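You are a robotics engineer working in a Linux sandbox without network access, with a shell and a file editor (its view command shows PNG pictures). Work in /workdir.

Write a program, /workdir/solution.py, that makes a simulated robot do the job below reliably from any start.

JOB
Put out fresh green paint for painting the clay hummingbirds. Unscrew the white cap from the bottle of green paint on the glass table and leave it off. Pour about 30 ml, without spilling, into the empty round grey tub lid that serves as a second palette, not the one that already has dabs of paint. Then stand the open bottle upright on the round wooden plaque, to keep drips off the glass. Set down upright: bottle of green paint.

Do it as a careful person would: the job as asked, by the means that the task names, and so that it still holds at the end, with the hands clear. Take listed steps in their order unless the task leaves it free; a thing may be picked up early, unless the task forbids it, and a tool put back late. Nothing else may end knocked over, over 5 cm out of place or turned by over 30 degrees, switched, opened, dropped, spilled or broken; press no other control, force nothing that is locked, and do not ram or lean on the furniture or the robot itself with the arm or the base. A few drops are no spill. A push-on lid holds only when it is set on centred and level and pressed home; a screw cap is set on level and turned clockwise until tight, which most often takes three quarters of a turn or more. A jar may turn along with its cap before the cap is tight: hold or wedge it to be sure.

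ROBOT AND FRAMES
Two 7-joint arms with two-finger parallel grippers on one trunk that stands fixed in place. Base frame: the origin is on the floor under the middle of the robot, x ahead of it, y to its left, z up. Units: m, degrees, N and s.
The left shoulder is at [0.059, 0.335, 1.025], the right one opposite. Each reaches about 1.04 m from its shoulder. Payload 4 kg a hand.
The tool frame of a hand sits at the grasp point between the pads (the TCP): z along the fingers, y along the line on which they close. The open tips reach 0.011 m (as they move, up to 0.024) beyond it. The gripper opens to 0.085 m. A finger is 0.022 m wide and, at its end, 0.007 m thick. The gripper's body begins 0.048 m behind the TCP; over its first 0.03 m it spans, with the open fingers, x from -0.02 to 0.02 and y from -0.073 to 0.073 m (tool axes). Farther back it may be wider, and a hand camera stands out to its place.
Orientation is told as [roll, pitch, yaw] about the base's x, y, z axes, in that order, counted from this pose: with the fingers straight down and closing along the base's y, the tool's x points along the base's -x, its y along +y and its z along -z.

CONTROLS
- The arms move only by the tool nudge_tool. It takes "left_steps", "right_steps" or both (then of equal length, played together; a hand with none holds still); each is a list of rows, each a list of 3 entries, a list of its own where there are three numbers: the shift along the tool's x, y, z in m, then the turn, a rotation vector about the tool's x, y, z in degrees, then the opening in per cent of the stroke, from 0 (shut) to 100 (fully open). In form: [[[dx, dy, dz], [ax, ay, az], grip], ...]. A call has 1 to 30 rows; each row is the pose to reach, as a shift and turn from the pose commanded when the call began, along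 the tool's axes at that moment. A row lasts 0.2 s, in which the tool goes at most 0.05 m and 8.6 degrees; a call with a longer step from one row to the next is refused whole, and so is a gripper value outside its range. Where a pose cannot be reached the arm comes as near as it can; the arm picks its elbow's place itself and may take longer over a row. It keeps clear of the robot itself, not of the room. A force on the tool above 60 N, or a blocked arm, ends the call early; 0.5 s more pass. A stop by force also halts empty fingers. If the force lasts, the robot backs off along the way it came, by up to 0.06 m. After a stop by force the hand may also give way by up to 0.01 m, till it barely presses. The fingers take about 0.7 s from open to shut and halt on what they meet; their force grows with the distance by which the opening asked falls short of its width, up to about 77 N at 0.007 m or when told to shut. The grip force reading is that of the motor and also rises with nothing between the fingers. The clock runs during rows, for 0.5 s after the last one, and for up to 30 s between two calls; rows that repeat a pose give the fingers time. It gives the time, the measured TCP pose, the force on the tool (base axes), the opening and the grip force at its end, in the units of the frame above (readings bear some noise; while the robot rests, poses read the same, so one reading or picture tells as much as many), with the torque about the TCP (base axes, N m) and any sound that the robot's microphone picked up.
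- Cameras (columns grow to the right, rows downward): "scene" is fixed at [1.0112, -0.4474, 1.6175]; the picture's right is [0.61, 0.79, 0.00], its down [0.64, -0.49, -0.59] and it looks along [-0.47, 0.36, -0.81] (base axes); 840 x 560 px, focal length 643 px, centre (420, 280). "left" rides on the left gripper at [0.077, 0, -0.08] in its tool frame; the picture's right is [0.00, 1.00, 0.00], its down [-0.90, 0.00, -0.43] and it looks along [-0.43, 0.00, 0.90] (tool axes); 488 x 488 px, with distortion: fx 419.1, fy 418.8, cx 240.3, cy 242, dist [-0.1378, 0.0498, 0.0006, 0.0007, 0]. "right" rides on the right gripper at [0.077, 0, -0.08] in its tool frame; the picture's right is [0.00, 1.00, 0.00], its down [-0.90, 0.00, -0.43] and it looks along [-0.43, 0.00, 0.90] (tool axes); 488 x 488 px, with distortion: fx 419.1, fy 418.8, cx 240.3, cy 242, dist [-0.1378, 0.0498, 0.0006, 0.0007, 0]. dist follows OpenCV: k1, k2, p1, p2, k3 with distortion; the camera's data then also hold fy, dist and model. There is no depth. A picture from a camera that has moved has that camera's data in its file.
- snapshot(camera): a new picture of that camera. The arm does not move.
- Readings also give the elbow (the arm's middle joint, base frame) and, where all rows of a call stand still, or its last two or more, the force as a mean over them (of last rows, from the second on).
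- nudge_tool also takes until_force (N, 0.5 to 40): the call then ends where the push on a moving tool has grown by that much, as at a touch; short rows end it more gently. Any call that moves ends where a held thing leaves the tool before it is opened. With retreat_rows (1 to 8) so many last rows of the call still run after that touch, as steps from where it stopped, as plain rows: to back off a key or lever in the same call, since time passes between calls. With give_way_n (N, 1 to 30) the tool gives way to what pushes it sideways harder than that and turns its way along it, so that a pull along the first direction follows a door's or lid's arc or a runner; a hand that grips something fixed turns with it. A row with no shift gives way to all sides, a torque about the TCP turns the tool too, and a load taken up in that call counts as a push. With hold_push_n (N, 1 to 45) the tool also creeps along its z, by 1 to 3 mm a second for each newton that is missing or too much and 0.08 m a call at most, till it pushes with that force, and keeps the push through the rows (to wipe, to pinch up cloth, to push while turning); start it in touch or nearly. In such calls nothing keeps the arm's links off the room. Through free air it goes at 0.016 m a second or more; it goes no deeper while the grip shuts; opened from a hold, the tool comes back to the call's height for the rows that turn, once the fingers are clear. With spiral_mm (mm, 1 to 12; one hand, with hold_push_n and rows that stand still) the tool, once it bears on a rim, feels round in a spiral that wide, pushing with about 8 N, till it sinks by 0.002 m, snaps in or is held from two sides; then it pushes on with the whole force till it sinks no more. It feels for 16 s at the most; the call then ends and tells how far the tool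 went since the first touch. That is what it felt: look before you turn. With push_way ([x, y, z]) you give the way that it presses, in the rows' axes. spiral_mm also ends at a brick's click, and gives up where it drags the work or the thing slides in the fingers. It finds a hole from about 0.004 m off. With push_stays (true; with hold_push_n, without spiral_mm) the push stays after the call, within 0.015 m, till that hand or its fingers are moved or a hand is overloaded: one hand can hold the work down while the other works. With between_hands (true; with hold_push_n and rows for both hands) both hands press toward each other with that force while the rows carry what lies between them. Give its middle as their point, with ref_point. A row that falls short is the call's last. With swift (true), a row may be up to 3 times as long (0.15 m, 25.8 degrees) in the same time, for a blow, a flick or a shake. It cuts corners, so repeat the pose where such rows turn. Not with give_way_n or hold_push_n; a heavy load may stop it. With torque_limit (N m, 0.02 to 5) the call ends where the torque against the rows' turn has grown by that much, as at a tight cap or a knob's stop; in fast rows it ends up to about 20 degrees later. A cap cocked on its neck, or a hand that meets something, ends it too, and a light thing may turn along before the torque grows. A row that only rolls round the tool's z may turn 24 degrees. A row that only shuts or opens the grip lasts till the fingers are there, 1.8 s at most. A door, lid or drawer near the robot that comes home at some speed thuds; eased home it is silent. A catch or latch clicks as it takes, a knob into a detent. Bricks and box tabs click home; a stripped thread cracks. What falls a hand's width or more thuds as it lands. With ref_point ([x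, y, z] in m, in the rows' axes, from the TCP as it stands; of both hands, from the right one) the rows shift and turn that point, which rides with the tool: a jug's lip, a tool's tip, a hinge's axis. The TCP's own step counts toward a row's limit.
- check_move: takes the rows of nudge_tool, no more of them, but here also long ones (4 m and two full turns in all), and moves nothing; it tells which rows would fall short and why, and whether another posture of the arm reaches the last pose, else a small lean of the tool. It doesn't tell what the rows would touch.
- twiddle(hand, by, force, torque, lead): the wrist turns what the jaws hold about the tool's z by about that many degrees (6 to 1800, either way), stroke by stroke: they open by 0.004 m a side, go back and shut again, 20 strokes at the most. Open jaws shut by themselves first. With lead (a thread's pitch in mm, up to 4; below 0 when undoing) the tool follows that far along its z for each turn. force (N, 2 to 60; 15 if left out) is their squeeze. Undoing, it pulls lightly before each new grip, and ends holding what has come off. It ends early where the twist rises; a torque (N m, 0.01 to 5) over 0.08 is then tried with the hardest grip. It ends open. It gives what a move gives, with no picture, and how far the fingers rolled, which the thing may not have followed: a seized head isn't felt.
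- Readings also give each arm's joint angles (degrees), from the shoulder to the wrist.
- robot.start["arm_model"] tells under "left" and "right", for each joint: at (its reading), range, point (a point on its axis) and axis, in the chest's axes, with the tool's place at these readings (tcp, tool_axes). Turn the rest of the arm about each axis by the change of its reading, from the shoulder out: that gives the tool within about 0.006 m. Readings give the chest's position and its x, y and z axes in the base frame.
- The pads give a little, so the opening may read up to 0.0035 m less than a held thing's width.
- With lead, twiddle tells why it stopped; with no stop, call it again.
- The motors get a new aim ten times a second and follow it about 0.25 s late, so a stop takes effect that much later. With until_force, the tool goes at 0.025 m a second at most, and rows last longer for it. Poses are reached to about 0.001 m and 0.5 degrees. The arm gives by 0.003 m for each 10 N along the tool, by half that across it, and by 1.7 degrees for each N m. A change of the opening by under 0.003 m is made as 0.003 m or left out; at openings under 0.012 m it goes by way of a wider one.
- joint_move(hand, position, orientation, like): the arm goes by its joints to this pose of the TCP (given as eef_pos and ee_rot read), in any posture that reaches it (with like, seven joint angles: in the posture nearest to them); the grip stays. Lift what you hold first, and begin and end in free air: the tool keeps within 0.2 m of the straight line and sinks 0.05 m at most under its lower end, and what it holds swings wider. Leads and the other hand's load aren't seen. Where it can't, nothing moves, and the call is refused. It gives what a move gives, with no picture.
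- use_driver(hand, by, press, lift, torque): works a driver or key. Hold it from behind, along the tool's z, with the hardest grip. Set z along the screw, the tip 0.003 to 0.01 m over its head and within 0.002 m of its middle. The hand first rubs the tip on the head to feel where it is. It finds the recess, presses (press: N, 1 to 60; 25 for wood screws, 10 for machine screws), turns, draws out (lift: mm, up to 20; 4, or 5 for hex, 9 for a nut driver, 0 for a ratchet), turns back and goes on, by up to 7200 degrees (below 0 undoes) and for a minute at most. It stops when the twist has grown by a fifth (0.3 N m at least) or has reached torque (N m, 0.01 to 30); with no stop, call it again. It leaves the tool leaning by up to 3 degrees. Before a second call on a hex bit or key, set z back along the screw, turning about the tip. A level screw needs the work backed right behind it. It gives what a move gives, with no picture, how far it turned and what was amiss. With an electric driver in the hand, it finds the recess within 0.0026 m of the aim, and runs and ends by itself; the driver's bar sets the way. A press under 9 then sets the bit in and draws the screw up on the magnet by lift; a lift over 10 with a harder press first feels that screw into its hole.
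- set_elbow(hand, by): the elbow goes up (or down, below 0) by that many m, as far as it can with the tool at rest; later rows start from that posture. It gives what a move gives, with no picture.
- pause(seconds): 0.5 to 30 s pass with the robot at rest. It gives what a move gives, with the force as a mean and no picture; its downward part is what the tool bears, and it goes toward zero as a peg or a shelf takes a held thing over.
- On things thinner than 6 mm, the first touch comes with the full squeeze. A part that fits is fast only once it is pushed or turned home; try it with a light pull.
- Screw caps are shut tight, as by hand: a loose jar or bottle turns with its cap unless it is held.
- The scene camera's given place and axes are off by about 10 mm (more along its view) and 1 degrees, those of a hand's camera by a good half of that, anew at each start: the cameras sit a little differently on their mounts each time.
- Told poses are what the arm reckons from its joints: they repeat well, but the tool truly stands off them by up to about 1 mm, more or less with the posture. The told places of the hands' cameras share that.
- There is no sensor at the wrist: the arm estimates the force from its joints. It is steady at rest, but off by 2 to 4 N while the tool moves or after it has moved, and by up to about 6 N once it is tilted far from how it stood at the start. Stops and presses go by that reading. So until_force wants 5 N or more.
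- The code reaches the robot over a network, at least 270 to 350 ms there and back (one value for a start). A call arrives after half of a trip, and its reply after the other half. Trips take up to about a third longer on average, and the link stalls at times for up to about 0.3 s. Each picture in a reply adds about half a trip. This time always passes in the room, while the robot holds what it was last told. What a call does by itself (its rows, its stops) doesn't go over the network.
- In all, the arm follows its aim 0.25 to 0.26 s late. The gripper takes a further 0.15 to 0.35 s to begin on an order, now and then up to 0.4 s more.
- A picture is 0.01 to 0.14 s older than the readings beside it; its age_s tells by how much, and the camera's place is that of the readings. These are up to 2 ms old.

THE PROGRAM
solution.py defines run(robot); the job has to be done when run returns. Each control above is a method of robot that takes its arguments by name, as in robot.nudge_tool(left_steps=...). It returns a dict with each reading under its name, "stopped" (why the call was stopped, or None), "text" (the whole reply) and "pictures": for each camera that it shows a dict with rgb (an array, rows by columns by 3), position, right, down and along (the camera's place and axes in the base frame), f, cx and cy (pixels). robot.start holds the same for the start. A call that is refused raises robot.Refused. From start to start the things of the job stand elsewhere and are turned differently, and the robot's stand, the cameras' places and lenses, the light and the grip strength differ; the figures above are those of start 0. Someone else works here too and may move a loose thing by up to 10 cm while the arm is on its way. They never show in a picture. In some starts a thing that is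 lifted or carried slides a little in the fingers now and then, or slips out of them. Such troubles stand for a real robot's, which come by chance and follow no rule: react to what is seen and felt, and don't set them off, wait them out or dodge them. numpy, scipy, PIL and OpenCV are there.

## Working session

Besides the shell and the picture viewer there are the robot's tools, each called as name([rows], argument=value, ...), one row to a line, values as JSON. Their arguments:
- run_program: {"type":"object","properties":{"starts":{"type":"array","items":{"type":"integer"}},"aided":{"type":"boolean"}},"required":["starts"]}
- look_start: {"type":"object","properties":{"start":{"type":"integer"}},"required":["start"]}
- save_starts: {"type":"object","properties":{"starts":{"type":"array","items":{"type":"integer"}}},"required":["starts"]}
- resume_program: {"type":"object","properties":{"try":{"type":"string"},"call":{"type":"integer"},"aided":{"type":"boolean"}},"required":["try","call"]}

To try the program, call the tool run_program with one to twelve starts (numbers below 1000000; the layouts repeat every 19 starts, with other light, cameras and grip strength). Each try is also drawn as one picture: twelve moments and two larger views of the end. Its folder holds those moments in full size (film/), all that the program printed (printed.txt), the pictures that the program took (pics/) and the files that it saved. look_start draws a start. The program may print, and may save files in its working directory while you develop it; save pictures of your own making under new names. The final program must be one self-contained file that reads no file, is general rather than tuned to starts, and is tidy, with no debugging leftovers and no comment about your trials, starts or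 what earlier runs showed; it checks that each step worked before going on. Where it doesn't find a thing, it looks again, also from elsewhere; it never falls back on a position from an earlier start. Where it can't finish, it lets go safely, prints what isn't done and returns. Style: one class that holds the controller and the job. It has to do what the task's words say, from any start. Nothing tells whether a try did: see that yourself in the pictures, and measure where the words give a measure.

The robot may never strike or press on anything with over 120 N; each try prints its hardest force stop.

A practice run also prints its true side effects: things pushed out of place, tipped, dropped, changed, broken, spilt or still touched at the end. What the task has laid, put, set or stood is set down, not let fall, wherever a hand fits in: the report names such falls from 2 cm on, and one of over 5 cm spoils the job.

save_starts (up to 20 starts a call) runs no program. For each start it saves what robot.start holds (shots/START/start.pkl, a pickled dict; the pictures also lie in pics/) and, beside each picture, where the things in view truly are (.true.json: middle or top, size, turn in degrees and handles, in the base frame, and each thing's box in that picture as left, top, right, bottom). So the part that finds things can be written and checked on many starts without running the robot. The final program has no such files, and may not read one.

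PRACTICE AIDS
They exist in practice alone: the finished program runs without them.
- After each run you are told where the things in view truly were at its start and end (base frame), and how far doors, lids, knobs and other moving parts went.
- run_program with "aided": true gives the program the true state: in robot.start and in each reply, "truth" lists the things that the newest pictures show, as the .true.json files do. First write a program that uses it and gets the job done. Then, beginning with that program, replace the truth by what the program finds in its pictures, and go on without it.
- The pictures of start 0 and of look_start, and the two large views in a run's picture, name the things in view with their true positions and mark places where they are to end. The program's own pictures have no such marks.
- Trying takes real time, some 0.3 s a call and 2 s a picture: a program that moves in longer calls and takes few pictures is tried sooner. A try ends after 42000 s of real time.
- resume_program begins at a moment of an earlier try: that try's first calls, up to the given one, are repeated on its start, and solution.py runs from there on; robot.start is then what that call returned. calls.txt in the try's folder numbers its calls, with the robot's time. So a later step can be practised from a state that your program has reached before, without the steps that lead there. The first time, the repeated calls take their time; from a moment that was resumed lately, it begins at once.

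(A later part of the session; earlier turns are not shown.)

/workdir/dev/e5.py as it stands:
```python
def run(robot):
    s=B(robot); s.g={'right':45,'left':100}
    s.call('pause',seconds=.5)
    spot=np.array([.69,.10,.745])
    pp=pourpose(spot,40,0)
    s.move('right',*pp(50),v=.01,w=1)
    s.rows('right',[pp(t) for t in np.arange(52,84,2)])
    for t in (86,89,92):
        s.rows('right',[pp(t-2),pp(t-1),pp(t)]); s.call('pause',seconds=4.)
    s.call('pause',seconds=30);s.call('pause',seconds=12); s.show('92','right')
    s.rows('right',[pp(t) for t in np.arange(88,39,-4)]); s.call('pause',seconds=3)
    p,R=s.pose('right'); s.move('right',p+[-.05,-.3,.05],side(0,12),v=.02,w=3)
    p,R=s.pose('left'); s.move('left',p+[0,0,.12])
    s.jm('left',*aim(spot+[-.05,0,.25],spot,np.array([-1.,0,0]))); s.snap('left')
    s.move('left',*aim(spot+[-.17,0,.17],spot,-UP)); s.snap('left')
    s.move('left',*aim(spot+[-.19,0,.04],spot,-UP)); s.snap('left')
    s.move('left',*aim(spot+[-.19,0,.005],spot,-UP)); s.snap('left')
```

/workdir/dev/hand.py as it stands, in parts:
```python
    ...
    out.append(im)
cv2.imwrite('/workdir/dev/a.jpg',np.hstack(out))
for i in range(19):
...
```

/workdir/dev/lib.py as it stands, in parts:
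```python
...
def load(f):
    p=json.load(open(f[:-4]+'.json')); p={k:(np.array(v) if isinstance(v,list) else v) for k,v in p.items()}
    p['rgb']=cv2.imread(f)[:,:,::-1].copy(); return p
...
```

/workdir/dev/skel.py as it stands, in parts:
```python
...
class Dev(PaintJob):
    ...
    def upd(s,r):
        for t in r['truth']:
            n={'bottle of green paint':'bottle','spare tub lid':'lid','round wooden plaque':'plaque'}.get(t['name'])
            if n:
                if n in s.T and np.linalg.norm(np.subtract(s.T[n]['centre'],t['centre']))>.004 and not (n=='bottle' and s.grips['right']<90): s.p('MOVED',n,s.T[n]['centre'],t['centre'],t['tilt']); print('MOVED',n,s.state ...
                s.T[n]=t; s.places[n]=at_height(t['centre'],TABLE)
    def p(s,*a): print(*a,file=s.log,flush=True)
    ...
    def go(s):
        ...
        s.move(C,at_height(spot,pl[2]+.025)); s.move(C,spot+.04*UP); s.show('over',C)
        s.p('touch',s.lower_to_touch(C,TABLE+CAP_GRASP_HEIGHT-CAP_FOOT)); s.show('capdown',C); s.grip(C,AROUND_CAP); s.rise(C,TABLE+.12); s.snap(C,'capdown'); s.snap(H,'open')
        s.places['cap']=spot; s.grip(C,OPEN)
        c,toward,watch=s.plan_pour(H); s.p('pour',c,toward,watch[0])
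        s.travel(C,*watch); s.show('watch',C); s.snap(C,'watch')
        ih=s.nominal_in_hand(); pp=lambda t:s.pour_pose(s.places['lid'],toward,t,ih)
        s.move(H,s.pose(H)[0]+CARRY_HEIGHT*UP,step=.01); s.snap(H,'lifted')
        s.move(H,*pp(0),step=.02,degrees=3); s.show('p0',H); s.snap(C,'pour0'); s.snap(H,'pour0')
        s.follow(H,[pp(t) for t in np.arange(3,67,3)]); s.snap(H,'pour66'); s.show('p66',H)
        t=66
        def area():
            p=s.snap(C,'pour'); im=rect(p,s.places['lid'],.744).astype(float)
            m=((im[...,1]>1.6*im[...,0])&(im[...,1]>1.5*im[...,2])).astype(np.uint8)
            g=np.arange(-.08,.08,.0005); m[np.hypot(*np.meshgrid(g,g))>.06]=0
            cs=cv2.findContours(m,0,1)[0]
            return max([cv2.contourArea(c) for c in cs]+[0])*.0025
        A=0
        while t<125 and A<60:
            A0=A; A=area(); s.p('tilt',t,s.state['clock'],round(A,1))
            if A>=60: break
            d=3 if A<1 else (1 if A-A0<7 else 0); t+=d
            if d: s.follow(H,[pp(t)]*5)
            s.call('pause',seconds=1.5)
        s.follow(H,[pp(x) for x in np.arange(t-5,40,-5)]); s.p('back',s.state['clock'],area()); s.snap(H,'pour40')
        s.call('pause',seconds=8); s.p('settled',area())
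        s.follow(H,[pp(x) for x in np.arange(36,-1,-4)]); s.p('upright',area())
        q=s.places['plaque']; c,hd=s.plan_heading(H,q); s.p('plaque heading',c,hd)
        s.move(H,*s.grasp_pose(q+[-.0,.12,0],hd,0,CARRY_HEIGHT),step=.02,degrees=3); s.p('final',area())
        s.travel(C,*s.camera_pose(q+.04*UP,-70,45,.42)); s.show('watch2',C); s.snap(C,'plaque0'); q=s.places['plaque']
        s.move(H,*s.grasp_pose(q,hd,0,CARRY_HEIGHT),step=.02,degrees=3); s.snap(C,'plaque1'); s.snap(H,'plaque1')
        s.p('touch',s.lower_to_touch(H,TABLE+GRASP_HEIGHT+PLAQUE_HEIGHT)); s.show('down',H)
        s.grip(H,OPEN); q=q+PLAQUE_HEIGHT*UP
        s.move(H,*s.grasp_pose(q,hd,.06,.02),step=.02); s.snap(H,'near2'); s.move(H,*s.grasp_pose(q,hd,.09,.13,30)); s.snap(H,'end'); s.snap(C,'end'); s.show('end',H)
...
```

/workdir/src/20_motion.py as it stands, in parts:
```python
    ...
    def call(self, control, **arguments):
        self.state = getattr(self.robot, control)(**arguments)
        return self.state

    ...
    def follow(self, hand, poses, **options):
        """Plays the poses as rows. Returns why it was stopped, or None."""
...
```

```bash
cd /workdir; grep -v 'inhand pour ' runs/009_start4/log.txt | cut -c1-190; for s in 1 12; do grep '^tilt\|^back\|^settled\|^final\|^upright' runs/009_start$s/log.txt | tr '\n' ';' | sed 's/tilt//g'; echo; done
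```

```text
survey t 10.2 [0.5096, 0.2205, 1.1326] [-0.2, 51.2, 179.8] F [-1.6, 2.4, 1.6] op 0.0853 0.0 q [-6.9, -8.2, -29.1, 118.5, 36.3, 24.8, -50.9] None
survey t 21.5 [0.5098, -0.2206, 1.1333] [0.0, 51.2, 179.9] F [-2.2, 0.0, -0.9] op 0.0853 0.1 q [-8.0, -8.3, -30.0, 118.3, 35.6, 24.8, -50.4] None
front 0.6340000000000001
heading 0.0036493642629209758 19.72132909884673
pre t 29.0 [0.7807, 0.007, 0.9307] [0.1, 60.2, -160.1] F [-3.5, -0.3, 0.0] op 0.0853 0.0 q [27.9, 47.3, 0.5, 88.4, -23.1, -17.0, 18.1] None
near t 31.4 [0.8094, 0.0159, 0.8198] [-0.5, 77.9, -161.0] F [-2.4, -1.4, 0.3] op 0.0853 0.1 q [24.0, 70.0, -6.1, 85.7, -9.4, -54.5, 9.7] None
grip t 36.3 [0.8657, 0.0376, 0.7998] [-0.6, 77.8, -160.8] F [-3.9, -1.5, 1.2] op 0.0423 61.1 q [24.1, 76.4, -5.4, 69.6, -9.2, -44.6, 10.4] None
   inhand held [ 0.0029 -0.0002  0.003 ] 0 0.2
spot [0.654 0.11  0.74 ] 26.777435467615653 0.016638528559869113
   inhand lifted [0.0018 0.0002 0.0032] 0 0.3
   inhand carried [0.0024 0.0005 0.0032] 1 0.4
carried t 42.6 [0.6516, 0.1098, 0.8223] [1.4, 78.2, -152.1] F [-3.6, 1.1, -1.5] op 0.0423 61.0 q [36.3, 67.1, -10.2, 103.1, -16.2, -70.8, 12.4] None
touch -9.999999999998899e-05
down t 47.2 [0.6526, 0.1099, 0.7999] [1.4, 78.2, -152.1] F [-2.8, -0.6, 1.2] op 0.0423 60.3 q [36.5, 70.1, -9.8, 101.5, -15.6, -72.1, 11.7] stopped in row 16 (right hand): the force on the t
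   inhand down [0.0028 0.0005 0.003 ] 1 0.4
cap1 t 56.5 [0.6553, 0.111, 0.9113] [0.2, -0.1, 126.7] F [-0.8, 1.8, 0.3] op 0.0473 0.0 q [19.4, 51.3, -1.5, 51.1, 1.0, 77.9, 32.7] None
   inhand cap [0.0026 0.0002 0.0032] 1 0.4
   inhand cap [0.0026 0.0002 0.0032] 1 0.4
cap2 t 64.5 [0.6554, 0.1115, 0.9124] [0.2, -0.2, -73.2] F [0.2, 1.3, 0.3] op 0.0473 0.1 q [32.3, 52.6, 32.0, 52.7, -25.4, 80.0, -113.7] None
   inhand cap [0.0026 0.0002 0.0032] 1 0.4
   inhand capgrip [0.0026 0.0002 0.0033] 1 0.4
tw -311.0 4 t 107.6 [0.6546, 0.111, 0.8822] [-0.3, -0.5, -22.3] F [1.2, 1.2, 0.7] op 0.0267 60.8 q [35.2, 54.9, 38.5, 56.5, -31.9, 77.1, -160.7] it has come off its thread and is still held
   inhand uncapped [ 0.0025 -0.0003  0.0023] 0 0.1
up t 109.3 [0.6543, 0.1114, 0.9076] [-0.3, -0.5, -22.3] F [1.2, 1.4, -0.3] op 0.0267 61.1 q [34.9, 53.6, 38.8, 54.2, -31.2, 80.3, -161.5] None
capspot [0.654 0.25  0.74 ]
over t 115.2 [0.6541, 0.2503, 0.7805] [-0.3, -0.5, -22.3] F [1.8, 1.3, 1.7] op 0.0267 60.6 q [24.2, 57.5, 35.0, 72.1, -34.4, 60.3, -142.8] None
touch 0.00019999999999997797
capdown t 118.5 [0.6544, 0.2507, 0.7652] [-0.3, -0.5, -22.3] F [1.3, 1.0, 1.1] op 0.0267 60.8 q [24.0, 58.7, 34.5, 72.5, -35.0, 58.8, -142.3] stopped in row 12 (left hand): the force on the 
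   inhand capdown [0.0025 0.0006 0.0019] 0 0.1
   inhand open [0.0025 0.0006 0.0019] 0 0.1
pour 4.136085049972515 (np.int64(115), 1) [0.69740259 0.46766255 0.84873119]
watch t 142.7 [0.6981, 0.4675, 0.8482] [0.3, 69.8, 115.5] F [-2.3, 4.9, 1.3] op 0.0853 0.0 q [-57.0, 86.0, -60.5, 53.1, -7.6, 68.5, 104.8] None
   inhand watch [0.0023 0.0006 0.0019] 0 0.1
   inhand lifted [0.0022 0.0005 0.002 ] 0 0.1
p0 t 149.5 [0.7573, 0.3307, 0.8238] [-0.3, 78.1, -155.3] F [-3.7, 0.1, -0.4] op 0.0415 61.0 q [49.1, 85.2, -8.1, 38.9, -49.1, -35.1, 46.6] None
   inhand pour0 [0.0027 0.0009 0.0021] 0 0.1
   inhand pour0 [0.0027 0.0009 0.0021] 0 0.1
   inhand pour66 [-0.0009  0.0007  0.0003] 66 66.1
p66 t 155.9 [0.7794, 0.285, 0.8307] [84.7, 23.3, -78.0] F [-3.3, -0.3, 0.1] op 0.0415 60.4 q [53.3, 89.4, 5.0, 33.7, -63.7, -43.7, 112.0] None
tilt 66 155.9 0.0
tilt 69 161.5 0.0
tilt 72 166.5 0.0
tilt 75 171.5 0.0
tilt 78 176.4 0.0
tilt 81 181.3 0.0
tilt 84 186.2 0.0
tilt 87 191.2 0.0
tilt 90 196.0 16.5
tilt 90 198.9 23.4
tilt 91 203.8 34.3
tilt 91 206.8 37.7
tilt 92 211.7 44.6
tilt 93 216.6 51.9
tilt 93 219.6 56.1
tilt 94 224.6 63.1
back 228.1 67.43875
   inhand pour40 [-0.0015  0.0003  0.0005] 44 44.1
settled 68.2925
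upright 56.895
plaque heading 0.047869906302100626 -4.334949401775243
final 69.95125
watch2 t 257.7 [0.6721, -0.0341, 0.978] [0.1, 70.2, 109.9] F [-2.2, 4.7, 0.2] op 0.0853 0.1 q [-24.0, 70.9, -71.7, 88.8, -3.4, 11.3, 76.6] None
   inhand plaque0 [-0.0025 -0.0002 -0.0008] 4 0.3
   inhand plaque1 [-0.0024  0.0002 -0.0015] 4 0.2
   inhand plaque1 [-0.0024  0.0002 -0.0015] 4 0.2
touch 0.004899999999999904
down t 269.7 [0.7529, -0.266, 0.8169] [0.8, 77.9, 176.5] F [-3.7, -0.8, 1.9] op 0.0412 61.0 q [14.6, 66.0, 3.0, 111.1, -17.4, -74.3, -1.6] stopped in row 4 (right hand): the force on the too
MOVED bottle [0.751, -0.266, 0.822] [0.755, -0.267, 0.813] 0
end t 275.9 [0.6627, -0.2589, 0.9416] [0.0, 59.9, 175.6] F [-2.2, 0.1, -0.8] op 0.0853 0.0 q [9.1, 31.9, -8.0, 124.2, -31.8, -39.9, 18.7] None
 66 156.6 0.0; 69 161.8 0.0; 72 166.6 0.0; 75 171.4 0.0; 78 176.1 0.0; 81 180.9 0.0; 84 185.7 0.0; 87 190.4 0.0; 90 195.2 9.2; 90 198.1 14.0; 91 202.9 21.1; 91 205.8 24.5; 92 210.5 30.8; 93 215.3 38.1; 93 218.2 41.9; 94 223.1 47.1; 95 227.8 50.0; 96 232.5 57.1; 96 235.4 62.3;back 239.0 66.8225;settled 66.765;upright 53.698750000000004;final 62.445;
 66 150.7 0.0; 69 155.9 0.0; 72 160.8 0.0; 75 165.5 0.0; 78 170.1 0.0; 81 174.9 0.0; 84 179.6 0.0; 87 184.4 4.8; 88 189.2 12.8; 88 192.0 16.2; 89 196.7 22.4; 90 201.3 29.9; 90 204.3 34.1; 91 208.9 40.1; 92 213.7 44.9; 93 218.4 52.6; 93 221.2 54.8; 94 226.0 60.8;back 229.3 62.47;settled 62.503750000000004;upright 54.64;final 59.6625;
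```

View /workdir/runs/009_start4/film.png

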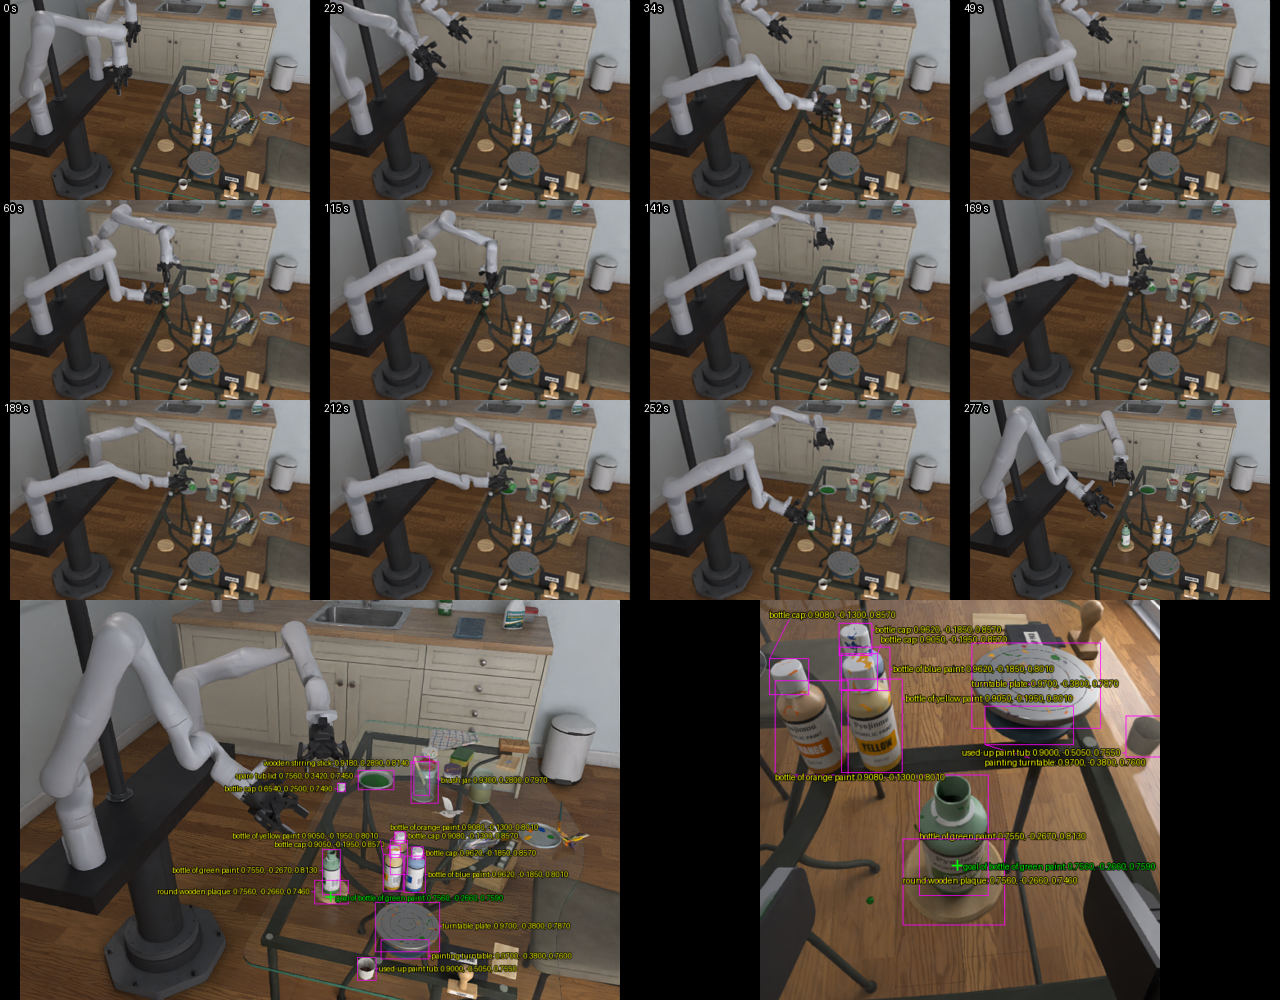

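```bash
cd /workdir; python3 - <<'E'
s=open('dev/skel.py').read()
s=s.replace("np.arange(3,67,3)","np.arange(3,79,3)").replace("t=66\n","t=78\n").replace("s.follow(H,[pp(t)]*5)","s.follow(H,[pp(t)]*8)").replace("            s.call('pause',seconds=1.5)\n","            else: s.call('pause',seconds=1.5)\n").replace("(1 if A-A0<7 else 0)","(1.3 if A-A0<9 else 0)")
s=s.replace("not (n=='bottle' and s.grips['right']<90)","not (n=='bottle' and (s.grips['right']<90 or 'cap' in s.places))")
s=s.replace("; s.p('upright',area())","").replace("s.call('pause',seconds=8); s.p('settled',area())","s.call('pause',seconds=3)")
open('dev/skel.py','w').write(s)
E
(cat src/00_head.py; echo; echo "class PaintJob:"; cat src/10_camera.py src/20_motion.py dev/skel.py) > solution.py
```

```text
(no output)
```

run_program(starts=[21,22,24,25,26,27,29,30,33,36], aided=true)

```text
start 21: the program ran to its end; ended at 236 s after 99 calls; force stops 0; side effects: none; picture: runs/010_start21/film.png
truly, at the start (base frame, m): bottle of green paint middle [0.691, -0.131, 0.801], turned 73.0 degrees; spare tub lid middle [0.797, 0.203, 0.745], turned -165.0 degrees; round wooden plaque middle [0.794, -0.351, 0.746], turned 90.0 degrees; bottle cap middle [0.691, -0.131, 0.857], turned 73.0 degrees
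truly, at the end (base frame, m): bottle of green paint middle [0.794, -0.35, 0.813], turned 74.0 degrees; spare tub lid middle [0.797, 0.203, 0.745], turned -165.0 degrees; round wooden plaque middle [0.794, -0.351, 0.746], turned 90.0 degrees; bottle cap middle [0.958, -0.18, 0.857], turned -100.0 degrees; bottle cap middle [0.955, -0.245, 0.857], turned -80.0 degrees; bottle of yellow paint middle [0.955, -0.245, 0.801], turned -80.0 degrees; bottle of orange paint middle [0.958, -0.18, 0.801], turned -100.0 degrees; bottle cap middle [1.012, -0.235, 0.857], turned -70.0 degrees; bottle of blue paint middle [1.012, -0.235, 0.801], turned -70.0 degrees; turntable plate middle [1.02, -0.43, 0.787], turned to -0.0 degrees (shut 0.0, open 360.0); used-up paint tub middle [0.95, -0.555, 0.755], turned 20.0 degrees; painting turntable middle [1.02, -0.43, 0.76], turned 0.0 degrees; bottle cap middle [0.671, 0.254, 0.749], turned 60.0 degrees
truly, parts that move: turntable plate turns from 0 (shut) to 360 (open) degrees: -0 at the start, -0 to -0 on the way, -0 at the end; ink pad lid turns from 0 (shut) to 180 (open) degrees: -0 at the start, -0 to -0 on the way, -0 at the end

start 22: the program ran to its end; ended at 223 s after 100 calls; force stops 0; side effects: paint green tipped; spilled 8 ml or g; paint green was dropped, not set down; something was spilt; picture: runs/010_start22/film.png
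truly, at the start (base frame, m): bottle of green paint middle [0.672, 0.145, 0.801], turned -142.0 degrees; spare tub lid middle [0.843, -0.069, 0.745], turned 33.0 degrees; round wooden plaque middle [0.678, -0.312, 0.746], turned -158.0 degrees; bottle cap middle [0.672, 0.145, 0.857], turned -142.0 degrees
truly, at the end (base frame, m): bottle of green paint middle [0.322, -0.204, 0.023], turned 58.0 degrees; spare tub lid middle [0.843, -0.069, 0.745], turned 33.0 degrees; round wooden plaque middle [0.678, -0.312, 0.746], turned -158.0 degrees; bottle cap middle [0.905, -0.295, 0.857], turned -80.0 degrees; bottle cap middle [0.908, -0.23, 0.857], turned -100.0 degrees; bottle of yellow paint middle [0.905, -0.295, 0.801], turned -80.0 degrees; bottle of orange paint middle [0.908, -0.23, 0.801], turned -100.0 degrees; bottle cap middle [0.962, -0.285, 0.857], turned -70.0 degrees; bottle of blue paint middle [0.962, -0.285, 0.801], turned -70.0 degrees; bottle cap middle [0.672, 0.28, 0.749], turned 169.0 degrees
truly, parts that move: turntable plate turns from 0 (shut) to 360 (open) degrees: -0 at the start, -0 to -0 on the way, -0 at the end

start 24: the program ran to its end; ended at 232 s after 99 calls; force stops 0; side effects: none; picture: runs/010_start24/film.png
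truly, at the start (base frame, m): bottle of green paint middle [0.674, -0.033, 0.801], turned 139.0 degrees; spare tub lid middle [0.761, 0.254, 0.745], turned -109.0 degrees; round wooden plaque middle [0.81, -0.143, 0.746], turned 156.0 degrees; bottle cap middle [0.674, -0.033, 0.857], turned 139.0 degrees
truly, at the end (base frame, m): bottle of green paint middle [0.808, -0.141, 0.813], turned 143.0 degrees; spare tub lid middle [0.761, 0.254, 0.745], turned -109.0 degrees; round wooden plaque middle [0.81, -0.143, 0.746], turned 156.0 degrees; bottle cap middle [0.908, -0.18, 0.857], turned -100.0 degrees; bottle cap middle [0.905, -0.245, 0.857], turned -80.0 degrees; bottle of orange paint middle [0.908, -0.18, 0.801], turned -100.0 degrees; bottle of yellow paint middle [0.905, -0.245, 0.801], turned -80.0 degrees; bottle cap middle [0.638, 0.179, 0.749], turned 101.0 degrees; bottle cap middle [0.962, -0.235, 0.857], turned -70.0 degrees; wooden stirring stick middle [0.918, 0.239, 0.814], turned 8.0 degrees; bottle of blue paint middle [0.962, -0.235, 0.801], turned -70.0 degrees; brush jar middle [0.93, 0.23, 0.797], turned 0.0 degrees; bare clay hummingbird middle [1.023, 0.13, 0.764], turned -160.0 degrees; pot lid middle [0.925, 0.38, 0.787], turned -90.0 degrees; turntable plate middle [0.97, -0.43, 0.787], turned to -0.0 degrees (shut 0.0, open 360.0); pot of red paint middle [0.925, 0.38, 0.765], turned -90.0 degrees
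truly, parts that move: turntable plate turns from 0 (shut) to 360 (open) degrees: -0 at the start, -0 to -0 on the way, -0 at the end

start 25: the program ran to its end; ended at 223 s after 97 calls; force stops 0; side effects: none; picture: runs/010_start25/film.png
truly, at the start (base frame, m): bottle of green paint middle [0.805, -0.06, 0.801], turned -81.0 degrees; spare tub lid middle [0.804, 0.061, 0.745], turned -9.0 degrees; round wooden plaque middle [0.767, -0.296, 0.746], turned -8.0 degrees; bottle cap middle [0.805, -0.06, 0.857], turned -81.0 degrees
truly, at the end (base frame, m): bottle of green paint middle [0.768, -0.293, 0.813], turned -101.0 degrees; spare tub lid middle [0.804, 0.061, 0.745], turned -9.0 degrees; round wooden plaque middle [0.767, -0.296, 0.746], turned -8.0 degrees; bottle cap middle [0.955, -0.245, 0.857], turned -80.0 degrees; bottle cap middle [0.958, -0.18, 0.857], turned -100.0 degrees; bottle of yellow paint middle [0.955, -0.245, 0.801], turned -80.0 degrees; bottle of orange paint middle [0.958, -0.18, 0.801], turned -100.0 degrees; bottle cap middle [1.012, -0.235, 0.857], turned -70.0 degrees; bottle of blue paint middle [1.012, -0.235, 0.801], turned -70.0 degrees; bottle cap middle [0.668, 0.24, 0.749], turned -119.0 degrees; turntable plate middle [1.02, -0.43, 0.787], turned to -0.0 degrees (shut 0.0, open 360.0); painting turntable middle [1.02, -0.43, 0.76], turned 0.0 degrees; used-up paint tub middle [0.95, -0.555, 0.755], turned 20.0 degrees
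truly, parts that move: turntable plate turns from 0 (shut) to 360 (open) degrees: -0 at the start, -0 to -0 on the way, -0 at the end; ink pad lid turns from 0 (shut) to 180 (open) degrees: -0 at the start, -0 to -0 on the way, -0 at the end

start 26: the program ran to its end; ended at 219 s after 97 calls; force stops 0; side effects: none; picture: runs/010_start26/film.png
truly, at the start (base frame, m): bottle of green paint middle [0.703, 0.05, 0.801], turned 27.0 degrees; spare tub lid middle [0.808, 0.169, 0.745], turned 88.0 degrees; round wooden plaque middle [0.733, -0.214, 0.746], turned -46.0 degrees; bottle cap middle [0.703, 0.05, 0.857], turned 27.0 degrees
truly, at the end (base frame, m): bottle of green paint middle [0.731, -0.214, 0.813], turned 10.0 degrees; spare tub lid middle [0.808, 0.169, 0.745], turned 88.0 degrees; round wooden plaque middle [0.733, -0.214, 0.746], turned -46.0 degrees; bottle cap middle [0.699, 0.23, 0.749], turned -20.0 degrees; bottle cap middle [0.955, -0.245, 0.857], turned -80.0 degrees; bottle cap middle [0.958, -0.18, 0.857], turned -100.0 degrees; bottle of yellow paint middle [0.955, -0.245, 0.801], turned -80.0 degrees; bottle of orange paint middle [0.958, -0.18, 0.801], turned -100.0 degrees; bottle cap middle [1.012, -0.235, 0.857], turned -70.0 degrees; bottle of blue paint middle [1.012, -0.235, 0.801], turned -70.0 degrees; wooden stirring stick middle [0.968, 0.239, 0.814], turned 8.0 degrees; brush jar middle [0.98, 0.23, 0.797], turned 0.0 degrees
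truly, parts that move: turntable plate turns from 0 (shut) to 360 (open) degrees: -0 at the start, -0 to -0 on the way, -0 at the end

start 27: the program ran to its end; ended at 216 s after 97 calls; force stops 0; side effects: none; picture: runs/010_start27/film.png
truly, at the start (base frame, m): bottle of green paint middle [0.729, -0.008, 0.801], turned -114.0 degrees; spare tub lid middle [0.78, 0.309, 0.745], turned -56.0 degrees; round wooden plaque middle [0.803, -0.107, 0.746], turned 175.0 degrees; bottle cap middle [0.729, -0.008, 0.857], turned -114.0 degrees; bottle cap middle [0.905, -0.245, 0.857], turned -80.0 degrees; bottle cap middle [0.908, -0.18, 0.857], turned -100.0 degrees
truly, at the end (base frame, m): bottle of green paint middle [0.803, -0.107, 0.813], turned -120.0 degrees; spare tub lid middle [0.78, 0.309, 0.745], turned -56.0 degrees; round wooden plaque middle [0.803, -0.107, 0.746], turned 175.0 degrees; bottle cap middle [0.908, -0.18, 0.857], turned -100.0 degrees; bottle cap middle [0.668, 0.17, 0.749], turned -162.0 degrees; bottle cap middle [0.905, -0.245, 0.857], turned -80.0 degrees; bottle of orange paint middle [0.908, -0.18, 0.801], turned -100.0 degrees; bottle of yellow paint middle [0.905, -0.245, 0.801], turned -80.0 degrees; wooden stirring stick middle [0.918, 0.239, 0.814], turned 8.0 degrees; bottle cap middle [0.962, -0.235, 0.857], turned -70.0 degrees; brush jar middle [0.93, 0.23, 0.797], turned 0.0 degrees; bottle of blue paint middle [0.962, -0.235, 0.801], turned -70.0 degrees; pot lid middle [0.925, 0.38, 0.787], turned -90.0 degrees; bare clay hummingbird middle [1.023, 0.13, 0.764], turned -160.0 degrees; pot of red paint middle [0.925, 0.38, 0.765], turned -90.0 degrees; turntable plate middle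 [0.97, -0.43, 0.787], turned to -0.0 degrees (shut 0.0, open 360.0)
truly, parts that move: turntable plate turns from 0 (shut) to 360 (open) degrees: -0 at the start, -0 to -0 on the way, -0 at the end

start 29: the program ran to its end; ended at 216 s after 91 calls; force stops 0; side effects: none; picture: runs/010_start29/film.png
truly, at the start (base frame, m): bottle of green paint middle [0.633, -0.015, 0.801], turned 151.0 degrees; spare tub lid middle [0.811, 0.03, 0.745], turned -88.0 degrees; round wooden plaque middle [0.667, -0.146, 0.746], turned 7.0 degrees; bottle cap middle [0.633, -0.015, 0.857], turned 151.0 degrees
truly, at the end (base frame, m): bottle of green paint middle [0.668, -0.145, 0.813], turned 133.0 degrees; spare tub lid middle [0.811, 0.03, 0.745], turned -88.0 degrees; round wooden plaque middle [0.667, -0.146, 0.746], turned 7.0 degrees; bottle cap middle [0.633, 0.12, 0.749], turned -137.0 degrees; bottle cap middle [0.908, -0.23, 0.857], turned -100.0 degrees; bottle cap middle [0.905, -0.295, 0.857], turned -80.0 degrees; bottle of orange paint middle [0.908, -0.23, 0.801], turned -100.0 degrees; wooden stirring stick middle [0.918, 0.189, 0.814], turned 8.0 degrees; bottle of yellow paint middle [0.905, -0.295, 0.801], turned -80.0 degrees; brush jar middle [0.93, 0.18, 0.797], turned 0.0 degrees; bottle cap middle [0.962, -0.285, 0.857], turned -70.0 degrees; bottle of blue paint middle [0.962, -0.285, 0.801], turned -70.0 degrees

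start 30: the program ran to its end; ended at 213 s after 89 calls; force stops 0; side effects: none; picture: runs/010_start30/film.png
truly, at the start (base frame, m): bottle of green paint middle [0.635, 0.04, 0.801], turned -52.0 degrees; spare tub lid middle [0.733, 0.266, 0.745], turned -73.0 degrees; round wooden plaque middle [0.638, -0.334, 0.746], turned 116.0 degrees; bottle cap middle [0.635, 0.04, 0.857], turned -52.0 degrees; wooden stirring stick middle [0.868, 0.189, 0.814], turned 8.0 degrees; bottle cap middle [0.855, -0.295, 0.857], turned -80.0 degrees; bottle cap middle [0.858, -0.23, 0.857], turned -100.0 degrees; brush jar middle [0.88, 0.18, 0.797], turned 0.0 degrees
truly, at the end (base frame, m): bottle of green paint middle [0.639, -0.334, 0.813], turned -37.0 degrees; spare tub lid middle [0.733, 0.266, 0.745], turned -73.0 degrees; round wooden plaque middle [0.638, -0.334, 0.746], turned 116.0 degrees; bottle cap middle [0.855, -0.295, 0.857], turned -80.0 degrees; bottle of yellow paint middle [0.855, -0.295, 0.801], turned -80.0 degrees; bottle cap middle [0.858, -0.23, 0.857], turned -100.0 degrees; bottle cap middle [0.606, 0.169, 0.749], turned -101.0 degrees; bottle of orange paint middle [0.858, -0.23, 0.801], turned -100.0 degrees; bottle cap middle [0.912, -0.285, 0.857], turned -70.0 degrees; bottle of blue paint middle [0.912, -0.285, 0.801], turned -70.0 degrees; turntable plate middle [0.92, -0.48, 0.787], turned to -0.0 degrees (shut 0.0, open 360.0); used-up paint tub middle [0.85, -0.605, 0.755], turned 20.0 degrees; painting turntable middle [0.92, -0.48, 0.76], turned 0.0 degrees
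truly, parts that move: turntable plate turns from 0 (shut) to 360 (open) degrees: -0 at the start, -0 to -0 on the way, -0 at the end

start 33: the program ran to its end; ended at 230 s after 98 calls; force stops 0; side effects: none; picture: runs/010_start33/film.png
truly, at the start (base frame, m): bottle of green paint middle [0.744, -0.102, 0.801], turned -167.0 degrees; spare tub lid middle [0.7, 0.334, 0.745], turned -51.0 degrees; round wooden plaque middle [0.794, -0.383, 0.746], turned 4.0 degrees; bottle cap middle [0.744, -0.102, 0.857], turned -167.0 degrees
truly, at the end (base frame, m): bottle of green paint middle [0.792, -0.384, 0.813], turned 166.0 degrees; spare tub lid middle [0.7, 0.334, 0.745], turned -51.0 degrees; round wooden plaque middle [0.794, -0.383, 0.746], turned 4.0 degrees; bottle cap middle [0.905, -0.295, 0.857], turned -80.0 degrees; bottle cap middle [0.908, -0.23, 0.857], turned -100.0 degrees; bottle of yellow paint middle [0.905, -0.295, 0.801], turned -80.0 degrees; bottle of orange paint middle [0.908, -0.23, 0.801], turned -100.0 degrees; bottle cap middle [0.962, -0.285, 0.857], turned -70.0 degrees; bottle of blue paint middle [0.962, -0.285, 0.801], turned -70.0 degrees; turntable plate middle [0.97, -0.48, 0.787], turned to -0.0 degrees (shut 0.0, open 360.0); painting turntable middle [0.97, -0.48, 0.76], turned 0.0 degrees; used-up paint tub middle [0.9, -0.605, 0.755], turned 20.0 degrees; bottle cap middle [0.657, 0.158, 0.749], turned 149.0 degrees; wooden stirring stick middle [0.918, 0.189, 0.814], turned 8.0 degrees; brush jar middle [0.93, 0.18, 0.797], turned 0.0 degrees
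truly, parts that move: turntable plate turns from 0 (shut) to 360 (open) degrees: -0 at the start, -0 to -0 on the way, -0 at the end; ink pad lid turns from 0 (shut) to 180 (open) degrees: -0 at the start, -0 to -0 on the way, -0 at the end

start 36: the program ran to its end; ended at 209 s after 95 calls; force stops 0; side effects: none; picture: runs/010_start36/film.png
truly, at the start (base frame, m): bottle of green paint middle [0.658, -0.22, 0.801], turned -65.0 degrees; spare tub lid middle [0.674, -0.032, 0.745], turned -66.0 degrees; round wooden plaque middle [0.689, -0.36, 0.746], turned -82.0 degrees; bottle cap middle [0.658, -0.22, 0.857], turned -65.0 degrees; used-up paint tub middle [0.9, -0.605, 0.755], turned 20.0 degrees; bottle cap middle [0.905, -0.295, 0.857], turned -80.0 degrees
truly, at the end (base frame, m): bottle of green paint middle [0.688, -0.36, 0.813], turned -23.0 degrees; spare tub lid middle [0.674, -0.032, 0.745], turned -66.0 degrees; round wooden plaque middle [0.689, -0.36, 0.746], turned -82.0 degrees; bottle cap middle [0.905, -0.295, 0.857], turned -80.0 degrees; bottle cap middle [0.908, -0.23, 0.857], turned -100.0 degrees; bottle of yellow paint middle [0.905, -0.295, 0.801], turned -80.0 degrees; bottle of orange paint middle [0.908, -0.23, 0.801], turned -100.0 degrees; bottle cap middle [0.962, -0.285, 0.857], turned -70.0 degrees; bottle of blue paint middle [0.962, -0.285, 0.801], turned -70.0 degrees; turntable plate middle [0.97, -0.48, 0.787], turned to -0.0 degrees (shut 0.0, open 360.0); used-up paint tub middle [0.9, -0.605, 0.755], turned 20.0 degrees; painting turntable middle [0.97, -0.48, 0.76], turned 0.0 degrees
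truly, parts that move: turntable plate turns from 0 (shut) to 360 (open) degrees: -0 at the start, -0 to -0 on the way, -0 at the end
```

```bash
cd /workdir; grep -v '^tilt' runs/010_start22/log.txt | tail -24 | cut -c1-200; for s in 21 24 25 26 27 29 30 33 36; do echo -n "$s: "; grep 'inhand \(held\|plaque1\)' runs/010_start$s/log.txt | sed -n '1p;3p' | tr '\n' ' '; grep '^tw\|^touch' runs/010_start$s/log.txt | cut -c1-13 | tr '\n' ' '; grep -c MOVED runs/010_start$s/log.txt;  grep '^tilt\|^back\|^final' runs/010_start$s/log.txt | awk '{if($1=="tilt") printf "%.0f:%s ",$2,$4; else printf "%s %.1f ",$1,$NF}'; echo; done
```

```text
   inhand pour [-0.0043  0.0001  0.0003] 90 90.2
   inhand pour [-0.0042  0.0003 -0.0001] 91 91.3
   inhand pour [-0.0042 -0.0003  0.0001] 92 92.6
   inhand pour [-0.0044  0.0003 -0.0007] 93 93.9
   inhand pour [-0.0046 -0.     -0.0004] 95 95.3
   inhand pour [-0.0039  0.0005 -0.0003] 96 96.4
   inhand pour [-0.0041  0.0006 -0.0006] 97 97.9
   inhand pour [-0.0046 -0.0001 -0.0002] 98 99.1
   inhand pour [-0.0046  0.0003 -0.0008] 99 100.2
   inhand pour [-0.0046  0.0003 -0.0001] 100 101.8
   inhand pour [-0.0043 -0.0004 -0.0004] 101 102.8
   inhand pour [-0.0045 -0.0003  0.0003] 50 43.1
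back 185.4 72.45375
   inhand pour40 [-0.0045 -0.0003  0.0003] 50 43.1
plaque heading 0.5393256724785387 -22.864880890558013
   inhand pour [-0.0046 -0.0003  0.0008] 29 0.2
final 74.48875
watch2 t 204.9 [0.5938, -0.0802, 0.9777] [-0.7, 70.3, 109.1] F [-0.2, -1.6, 1.6] op 0.0851 0.0 q [-18.5, 61.2, -62.9, 102.8, 64.1, -10.0, 0.1] None
   inhand plaque0 [-0.0047 -0.0001  0.0004] 29 0.2
   inhand plaque1 [-0.0042 -0.0007 -0.0005] 29 0.2
   inhand plaque1 [-0.0042 -0.0007 -0.0005] 29 0.2
touch 0.006099999999999994
down t 216.2 [0.6755, -0.3108, 0.8181] [-0.3, 77.8, 157.2] F [0.2, -0.3, 1.0] op 0.0422 68.5 q [24.2, 65.8, 3.3, 118.2, -44.3, -78.5, -5.1] stopped in row 5 (right hand): the force on the tool changed
end t 222.2 [0.5918, -0.2755, 0.9422] [0.0, 60.5, 157.2] F [0.7, -0.3, 1.3] op 0.0851 0.0 q [26.0, 30.4, -4.1, 128.6, -65.0, -51.2, 23.0] None
21:    inhand held [ 0.0023 -0.0009  0.0024] 0 0.3    inhand plaque1 [-0.0009 -0.0002 -0.0013] 4 0.1 touch -9.9999 tw -311.0 4 t touch -0.0011 touch 0.00279 0
78:0.0 81:0.0 84:0.0 87:0.0 90:0.0 93:11.9 93:23.1 93:29.1 94:35.6 96:43.1 97:52.1 97:57.6 98:62.7 back 69.8 final 72.5 
24:    inhand held [ 0.0028 -0.0008  0.0027] 0 0.2    inhand plaque1 [ 0.0016 -0.0019  0.0023] 0 0.2 touch 0.00019 tw -311.0 4 t touch 9.99999 touch -0.0001 0
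78:0.0 81:0.0 84:0.0 87:0.0 90:3.1 91:12.9 91:20.5 93:27.1 94:34.0 95:42.2 96:49.8 98:58.9 98:66.4 back 72.6 final 74.9 
25:    inhand held [ 0.0015 -0.0029  0.0033] 0 0.3    inhand plaque1 [-0.0015 -0.0027  0.0023] 1 0.4 touch 0.00100 tw -311.0 4 t touch -0.0010 touch 0.00269 0
78:0.0 81:0.0 84:0.0 87:0.0 90:11.6 90:22.3 90:28.4 91:34.8 93:41.7 94:50.9 94:57.4 95:63.6 back 68.3 final 71.4 
26:    inhand held [0.0033 0.0001 0.0028] 0 0.1    inhand plaque1 [-0.0003 -0.0013 -0.0012] 2 0.3 touch -0.0004 tw -311.0 4 t touch 0.00019 touch 0.00199 0
78:0.0 81:0.0 84:0.0 87:0.0 90:0.0 93:16.5 93:27.7 93:34.2 94:41.2 96:47.7 97:56.5 98:64.1 back 71.5 final 75.5 
27:    inhand held [0.0026 0.0006 0.0028] 0 0.3    inhand plaque1 [0.0024 0.     0.003 ] 1 0.3 touch -9.9999 tw -311.0 4 t touch -0.0004 touch -0.0002 0
78:0.0 81:0.0 84:0.0 87:1.9 88:10.6 90:20.6 90:24.1 91:29.1 92:40.6 92:50.3 92:57.3 93:62.5 back 66.9 final 68.7 
29:    inhand held [ 0.002  -0.0008  0.0033] 0 0.2    inhand plaque1 [ 0.0013 -0.0008  0.0029] 0 0.2 tw -431.0 4 t touch 0.00039 touch 0.00099 0
78:0.0 81:0.0 84:0.0 87:0.0 90:10.5 90:19.7 90:26.0 91:32.4 93:40.8 94:48.8 95:59.4 95:65.5 back 71.9 final 69.6 
30:    inhand held [0.0024 0.0003 0.0026] 0 0.2    inhand plaque1 [ 0.0026 -0.0005  0.0025] 0 0.2 tw -311.0 4 t touch 0.0 touch 0.0 0
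78:0.0 81:0.0 84:0.0 87:0.0 90:4.9 91:13.8 93:25.0 93:32.4 94:39.1 95:48.0 96:60.3 back 66.5 final 68.6 
33:    inhand held [ 0.002 -0.     0.002] 0 0.2    inhand plaque1 [ 0.001  -0.0006 -0.0003] 1 0.3 touch 0.00019 tw -311.0 4 t touch -0.0008 touch 0.00129 0
78:0.0 81:0.0 84:0.0 87:0.0 90:5.6 91:14.5 93:24.5 93:31.8 94:39.1 95:49.5 95:57.0 96:63.5 back 68.6 final 71.8 
36:    inhand held [ 0.0021 -0.      0.0027] 0 0.4    inhand plaque1 [ 0.0022 -0.0007  0.0023] 1 0.2 touch 0.00029 tw -291.0 4 t touch 0.0 touch 0.00069 0
78:0.0 81:0.0 84:0.0 87:0.0 90:11.9 90:23.2 90:30.5 91:36.6 93:44.8 94:53.2 95:63.1 back 70.4 final 73.3 
```

```bash
cd /workdir; grep 'inhand' runs/010_start22/log.txt | head -22 | awk '{printf "%s|", $0}' | sed 's/   inhand//g'; echo; for s in 21 26; do grep 'inhand' runs/010_start$s/log.txt | grep -v 'cap \|inhand pour ' | awk '{printf "%s|", $0}' | sed 's/   inhand//g'; echo; done; cat >> dev/lib.py <<'E'
def recs(d):
    R=pickle.load(open(f'/workdir/runs/{d}/recs.pkl','rb'))
    for r in R: r['pic']['rgb']=cv2.imdecode(r['pic'].pop('png'),1)
    return R
def sheet(ims,cols,H=300,out='/workdir/dev/a.jpg',labels=None):
    ims=[np.ascontiguousarray(cv2.resize(i,(i.shape[1]*H//i.shape[0],H),interpolation=cv2.INTER_AREA if i.shape[0]>H else cv2.INTER_CUBIC)[:,:,::-1]) for i in ims]
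    for i,l in zip(ims,labels or []): cv2.putText(i,str(l),(3,13),0,.45,(0,255,255),1)
    rows=[np.hstack(ims[i:i+cols]) for i in range(0,len(ims),cols)]; W=max(r.shape[1] for r in rows)
    cv2.imwrite(out,np.vstack([np.pad(r,((0,0),(0,W-r.shape[1]),(0,0))) for r in rows]))
E
cd dev; python3 - <<'E'
from lib import *
R=recs('010_start22'); P=[r for r in R if r['tag']=='pour']
R=[r for r in R if r['tag'] not in('pour','survey','capgrip','capdown')]+[P[6],P[-3],P[-1]]
sheet([r['pic']['rgb'] for r in R],7,250,labels=[r['tag']+' '+r['cam'][0] for r in R])
E
```

```text
 held [ 0.0014 -0.0002  0.0033] 0 0.0| cap [ 0.0014 -0.0001  0.0031] 0 0.0| cap [ 0.0014 -0.0001  0.0031] 0 0.0| cap [ 0.0014 -0.0002  0.0032] 0 0.0| capgrip [ 0.0014 -0.0002  0.0033] 0 0.0| uncapped [ 0.0012 -0.0006  0.0024] 0 0.0| capdown [ 0.0012 -0.0006  0.0025] 0 0.0| open [ 0.0012 -0.0006  0.0025] 0 0.0| watch [ 0.0012 -0.0006  0.0025] 0 0.0| lifted [ 0.0013 -0.0006  0.0028] 0 0.1| pour0 [-0.0042 -0.0007  0.0004] 29 0.0| pour0 [-0.0054 -0.0009 -0.0004] 29 0.0| pour66 [-0.005  -0.0003 -0.0001] 79 77.8| pour [-0.0048  0.0007 -0.0001] 79 77.8| pour [-0.0047  0.0003 -0.0002] 82 80.9| pour [-0.0046 -0.0005 -0.0001] 85 84.3| pour [-0.0046  0.0003  0.0001] 87 86.8| pour [-0.0043  0.0001  0.0003] 90 90.2| pour [-0.0042  0.0003 -0.0001] 91 91.3| pour [-0.0042 -0.0003  0.0001] 92 92.6| pour [-0.0044  0.0003 -0.0007] 93 93.9| pour [-0.0046 -0.     -0.0004] 95 95.3|
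 held [ 0.0023 -0.0009  0.0024] 0 0.3| lifted [ 0.0015 -0.001   0.0029] 1 0.3| carried [ 0.0021 -0.0002  0.0025] 0 0.2| down [ 0.0027 -0.0003  0.0025] 0 0.1| capgrip [ 0.0028 -0.0003  0.0028] 0 0.2| uncapped [ 0.0018 -0.0007  0.0021] 0 0.2| capdown [ 0.0019 -0.0007  0.0021] 0 0.2| open [ 0.0019 -0.0007  0.0021] 0 0.2| watch [ 0.0017 -0.0008  0.0022] 0 0.2| lifted [ 0.0017 -0.0006  0.0026] 0 0.2| pour0 [ 0.0023 -0.0004  0.0028] 0 0.1| pour0 [ 0.0023 -0.0004  0.0028] 0 0.1| pour66 [ 0.003  -0.0017  0.0005] 78 77.9| pour40 [ 0.002  -0.0017  0.0005] 43 43.0| plaque0 [-0.0009 -0.0006 -0.0013] 4 0.1| plaque1 [-0.0009 -0.0002 -0.0013] 4 0.1| plaque1 [-0.0009 -0.0002 -0.0013] 4 0.1|
 held [0.0033 0.0001 0.0028] 0 0.1| lifted [ 0.0023 -0.0001  0.0028] 0 0.1| carried [ 0.0025 -0.0005  0.0039] 0 0.1| down [ 0.0031 -0.0003  0.0032] 0 0.1| capgrip [ 0.0031 -0.0002  0.0032] 0 0.1| uncapped [ 0.0024 -0.0003  0.0016] 0 0.2| capdown [ 0.0025 -0.0003  0.0015] 0 0.2| open [ 0.0025 -0.0003  0.0015] 0 0.2| watch [ 0.0024 -0.0003  0.0016] 0 0.2| lifted [ 0.0019 -0.0004  0.0016] 0 0.2| pour0 [ 0.0024 -0.0001  0.0011] 0 0.1| pour0 [ 0.0024 -0.0001  0.0011] 0 0.1| pour66 [ 0.0025 -0.0009  0.0018] 78 77.9| pour40 [ 0.002  -0.0007  0.0022] 43 43.2| plaque0 [0.0021 0.0003 0.0017] 0 0.3| plaque1 [-0.0003 -0.0003 -0.0011] 2 0.3| plaque1 [-0.0003 -0.0013 -0.0012] 2 0.3|
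```

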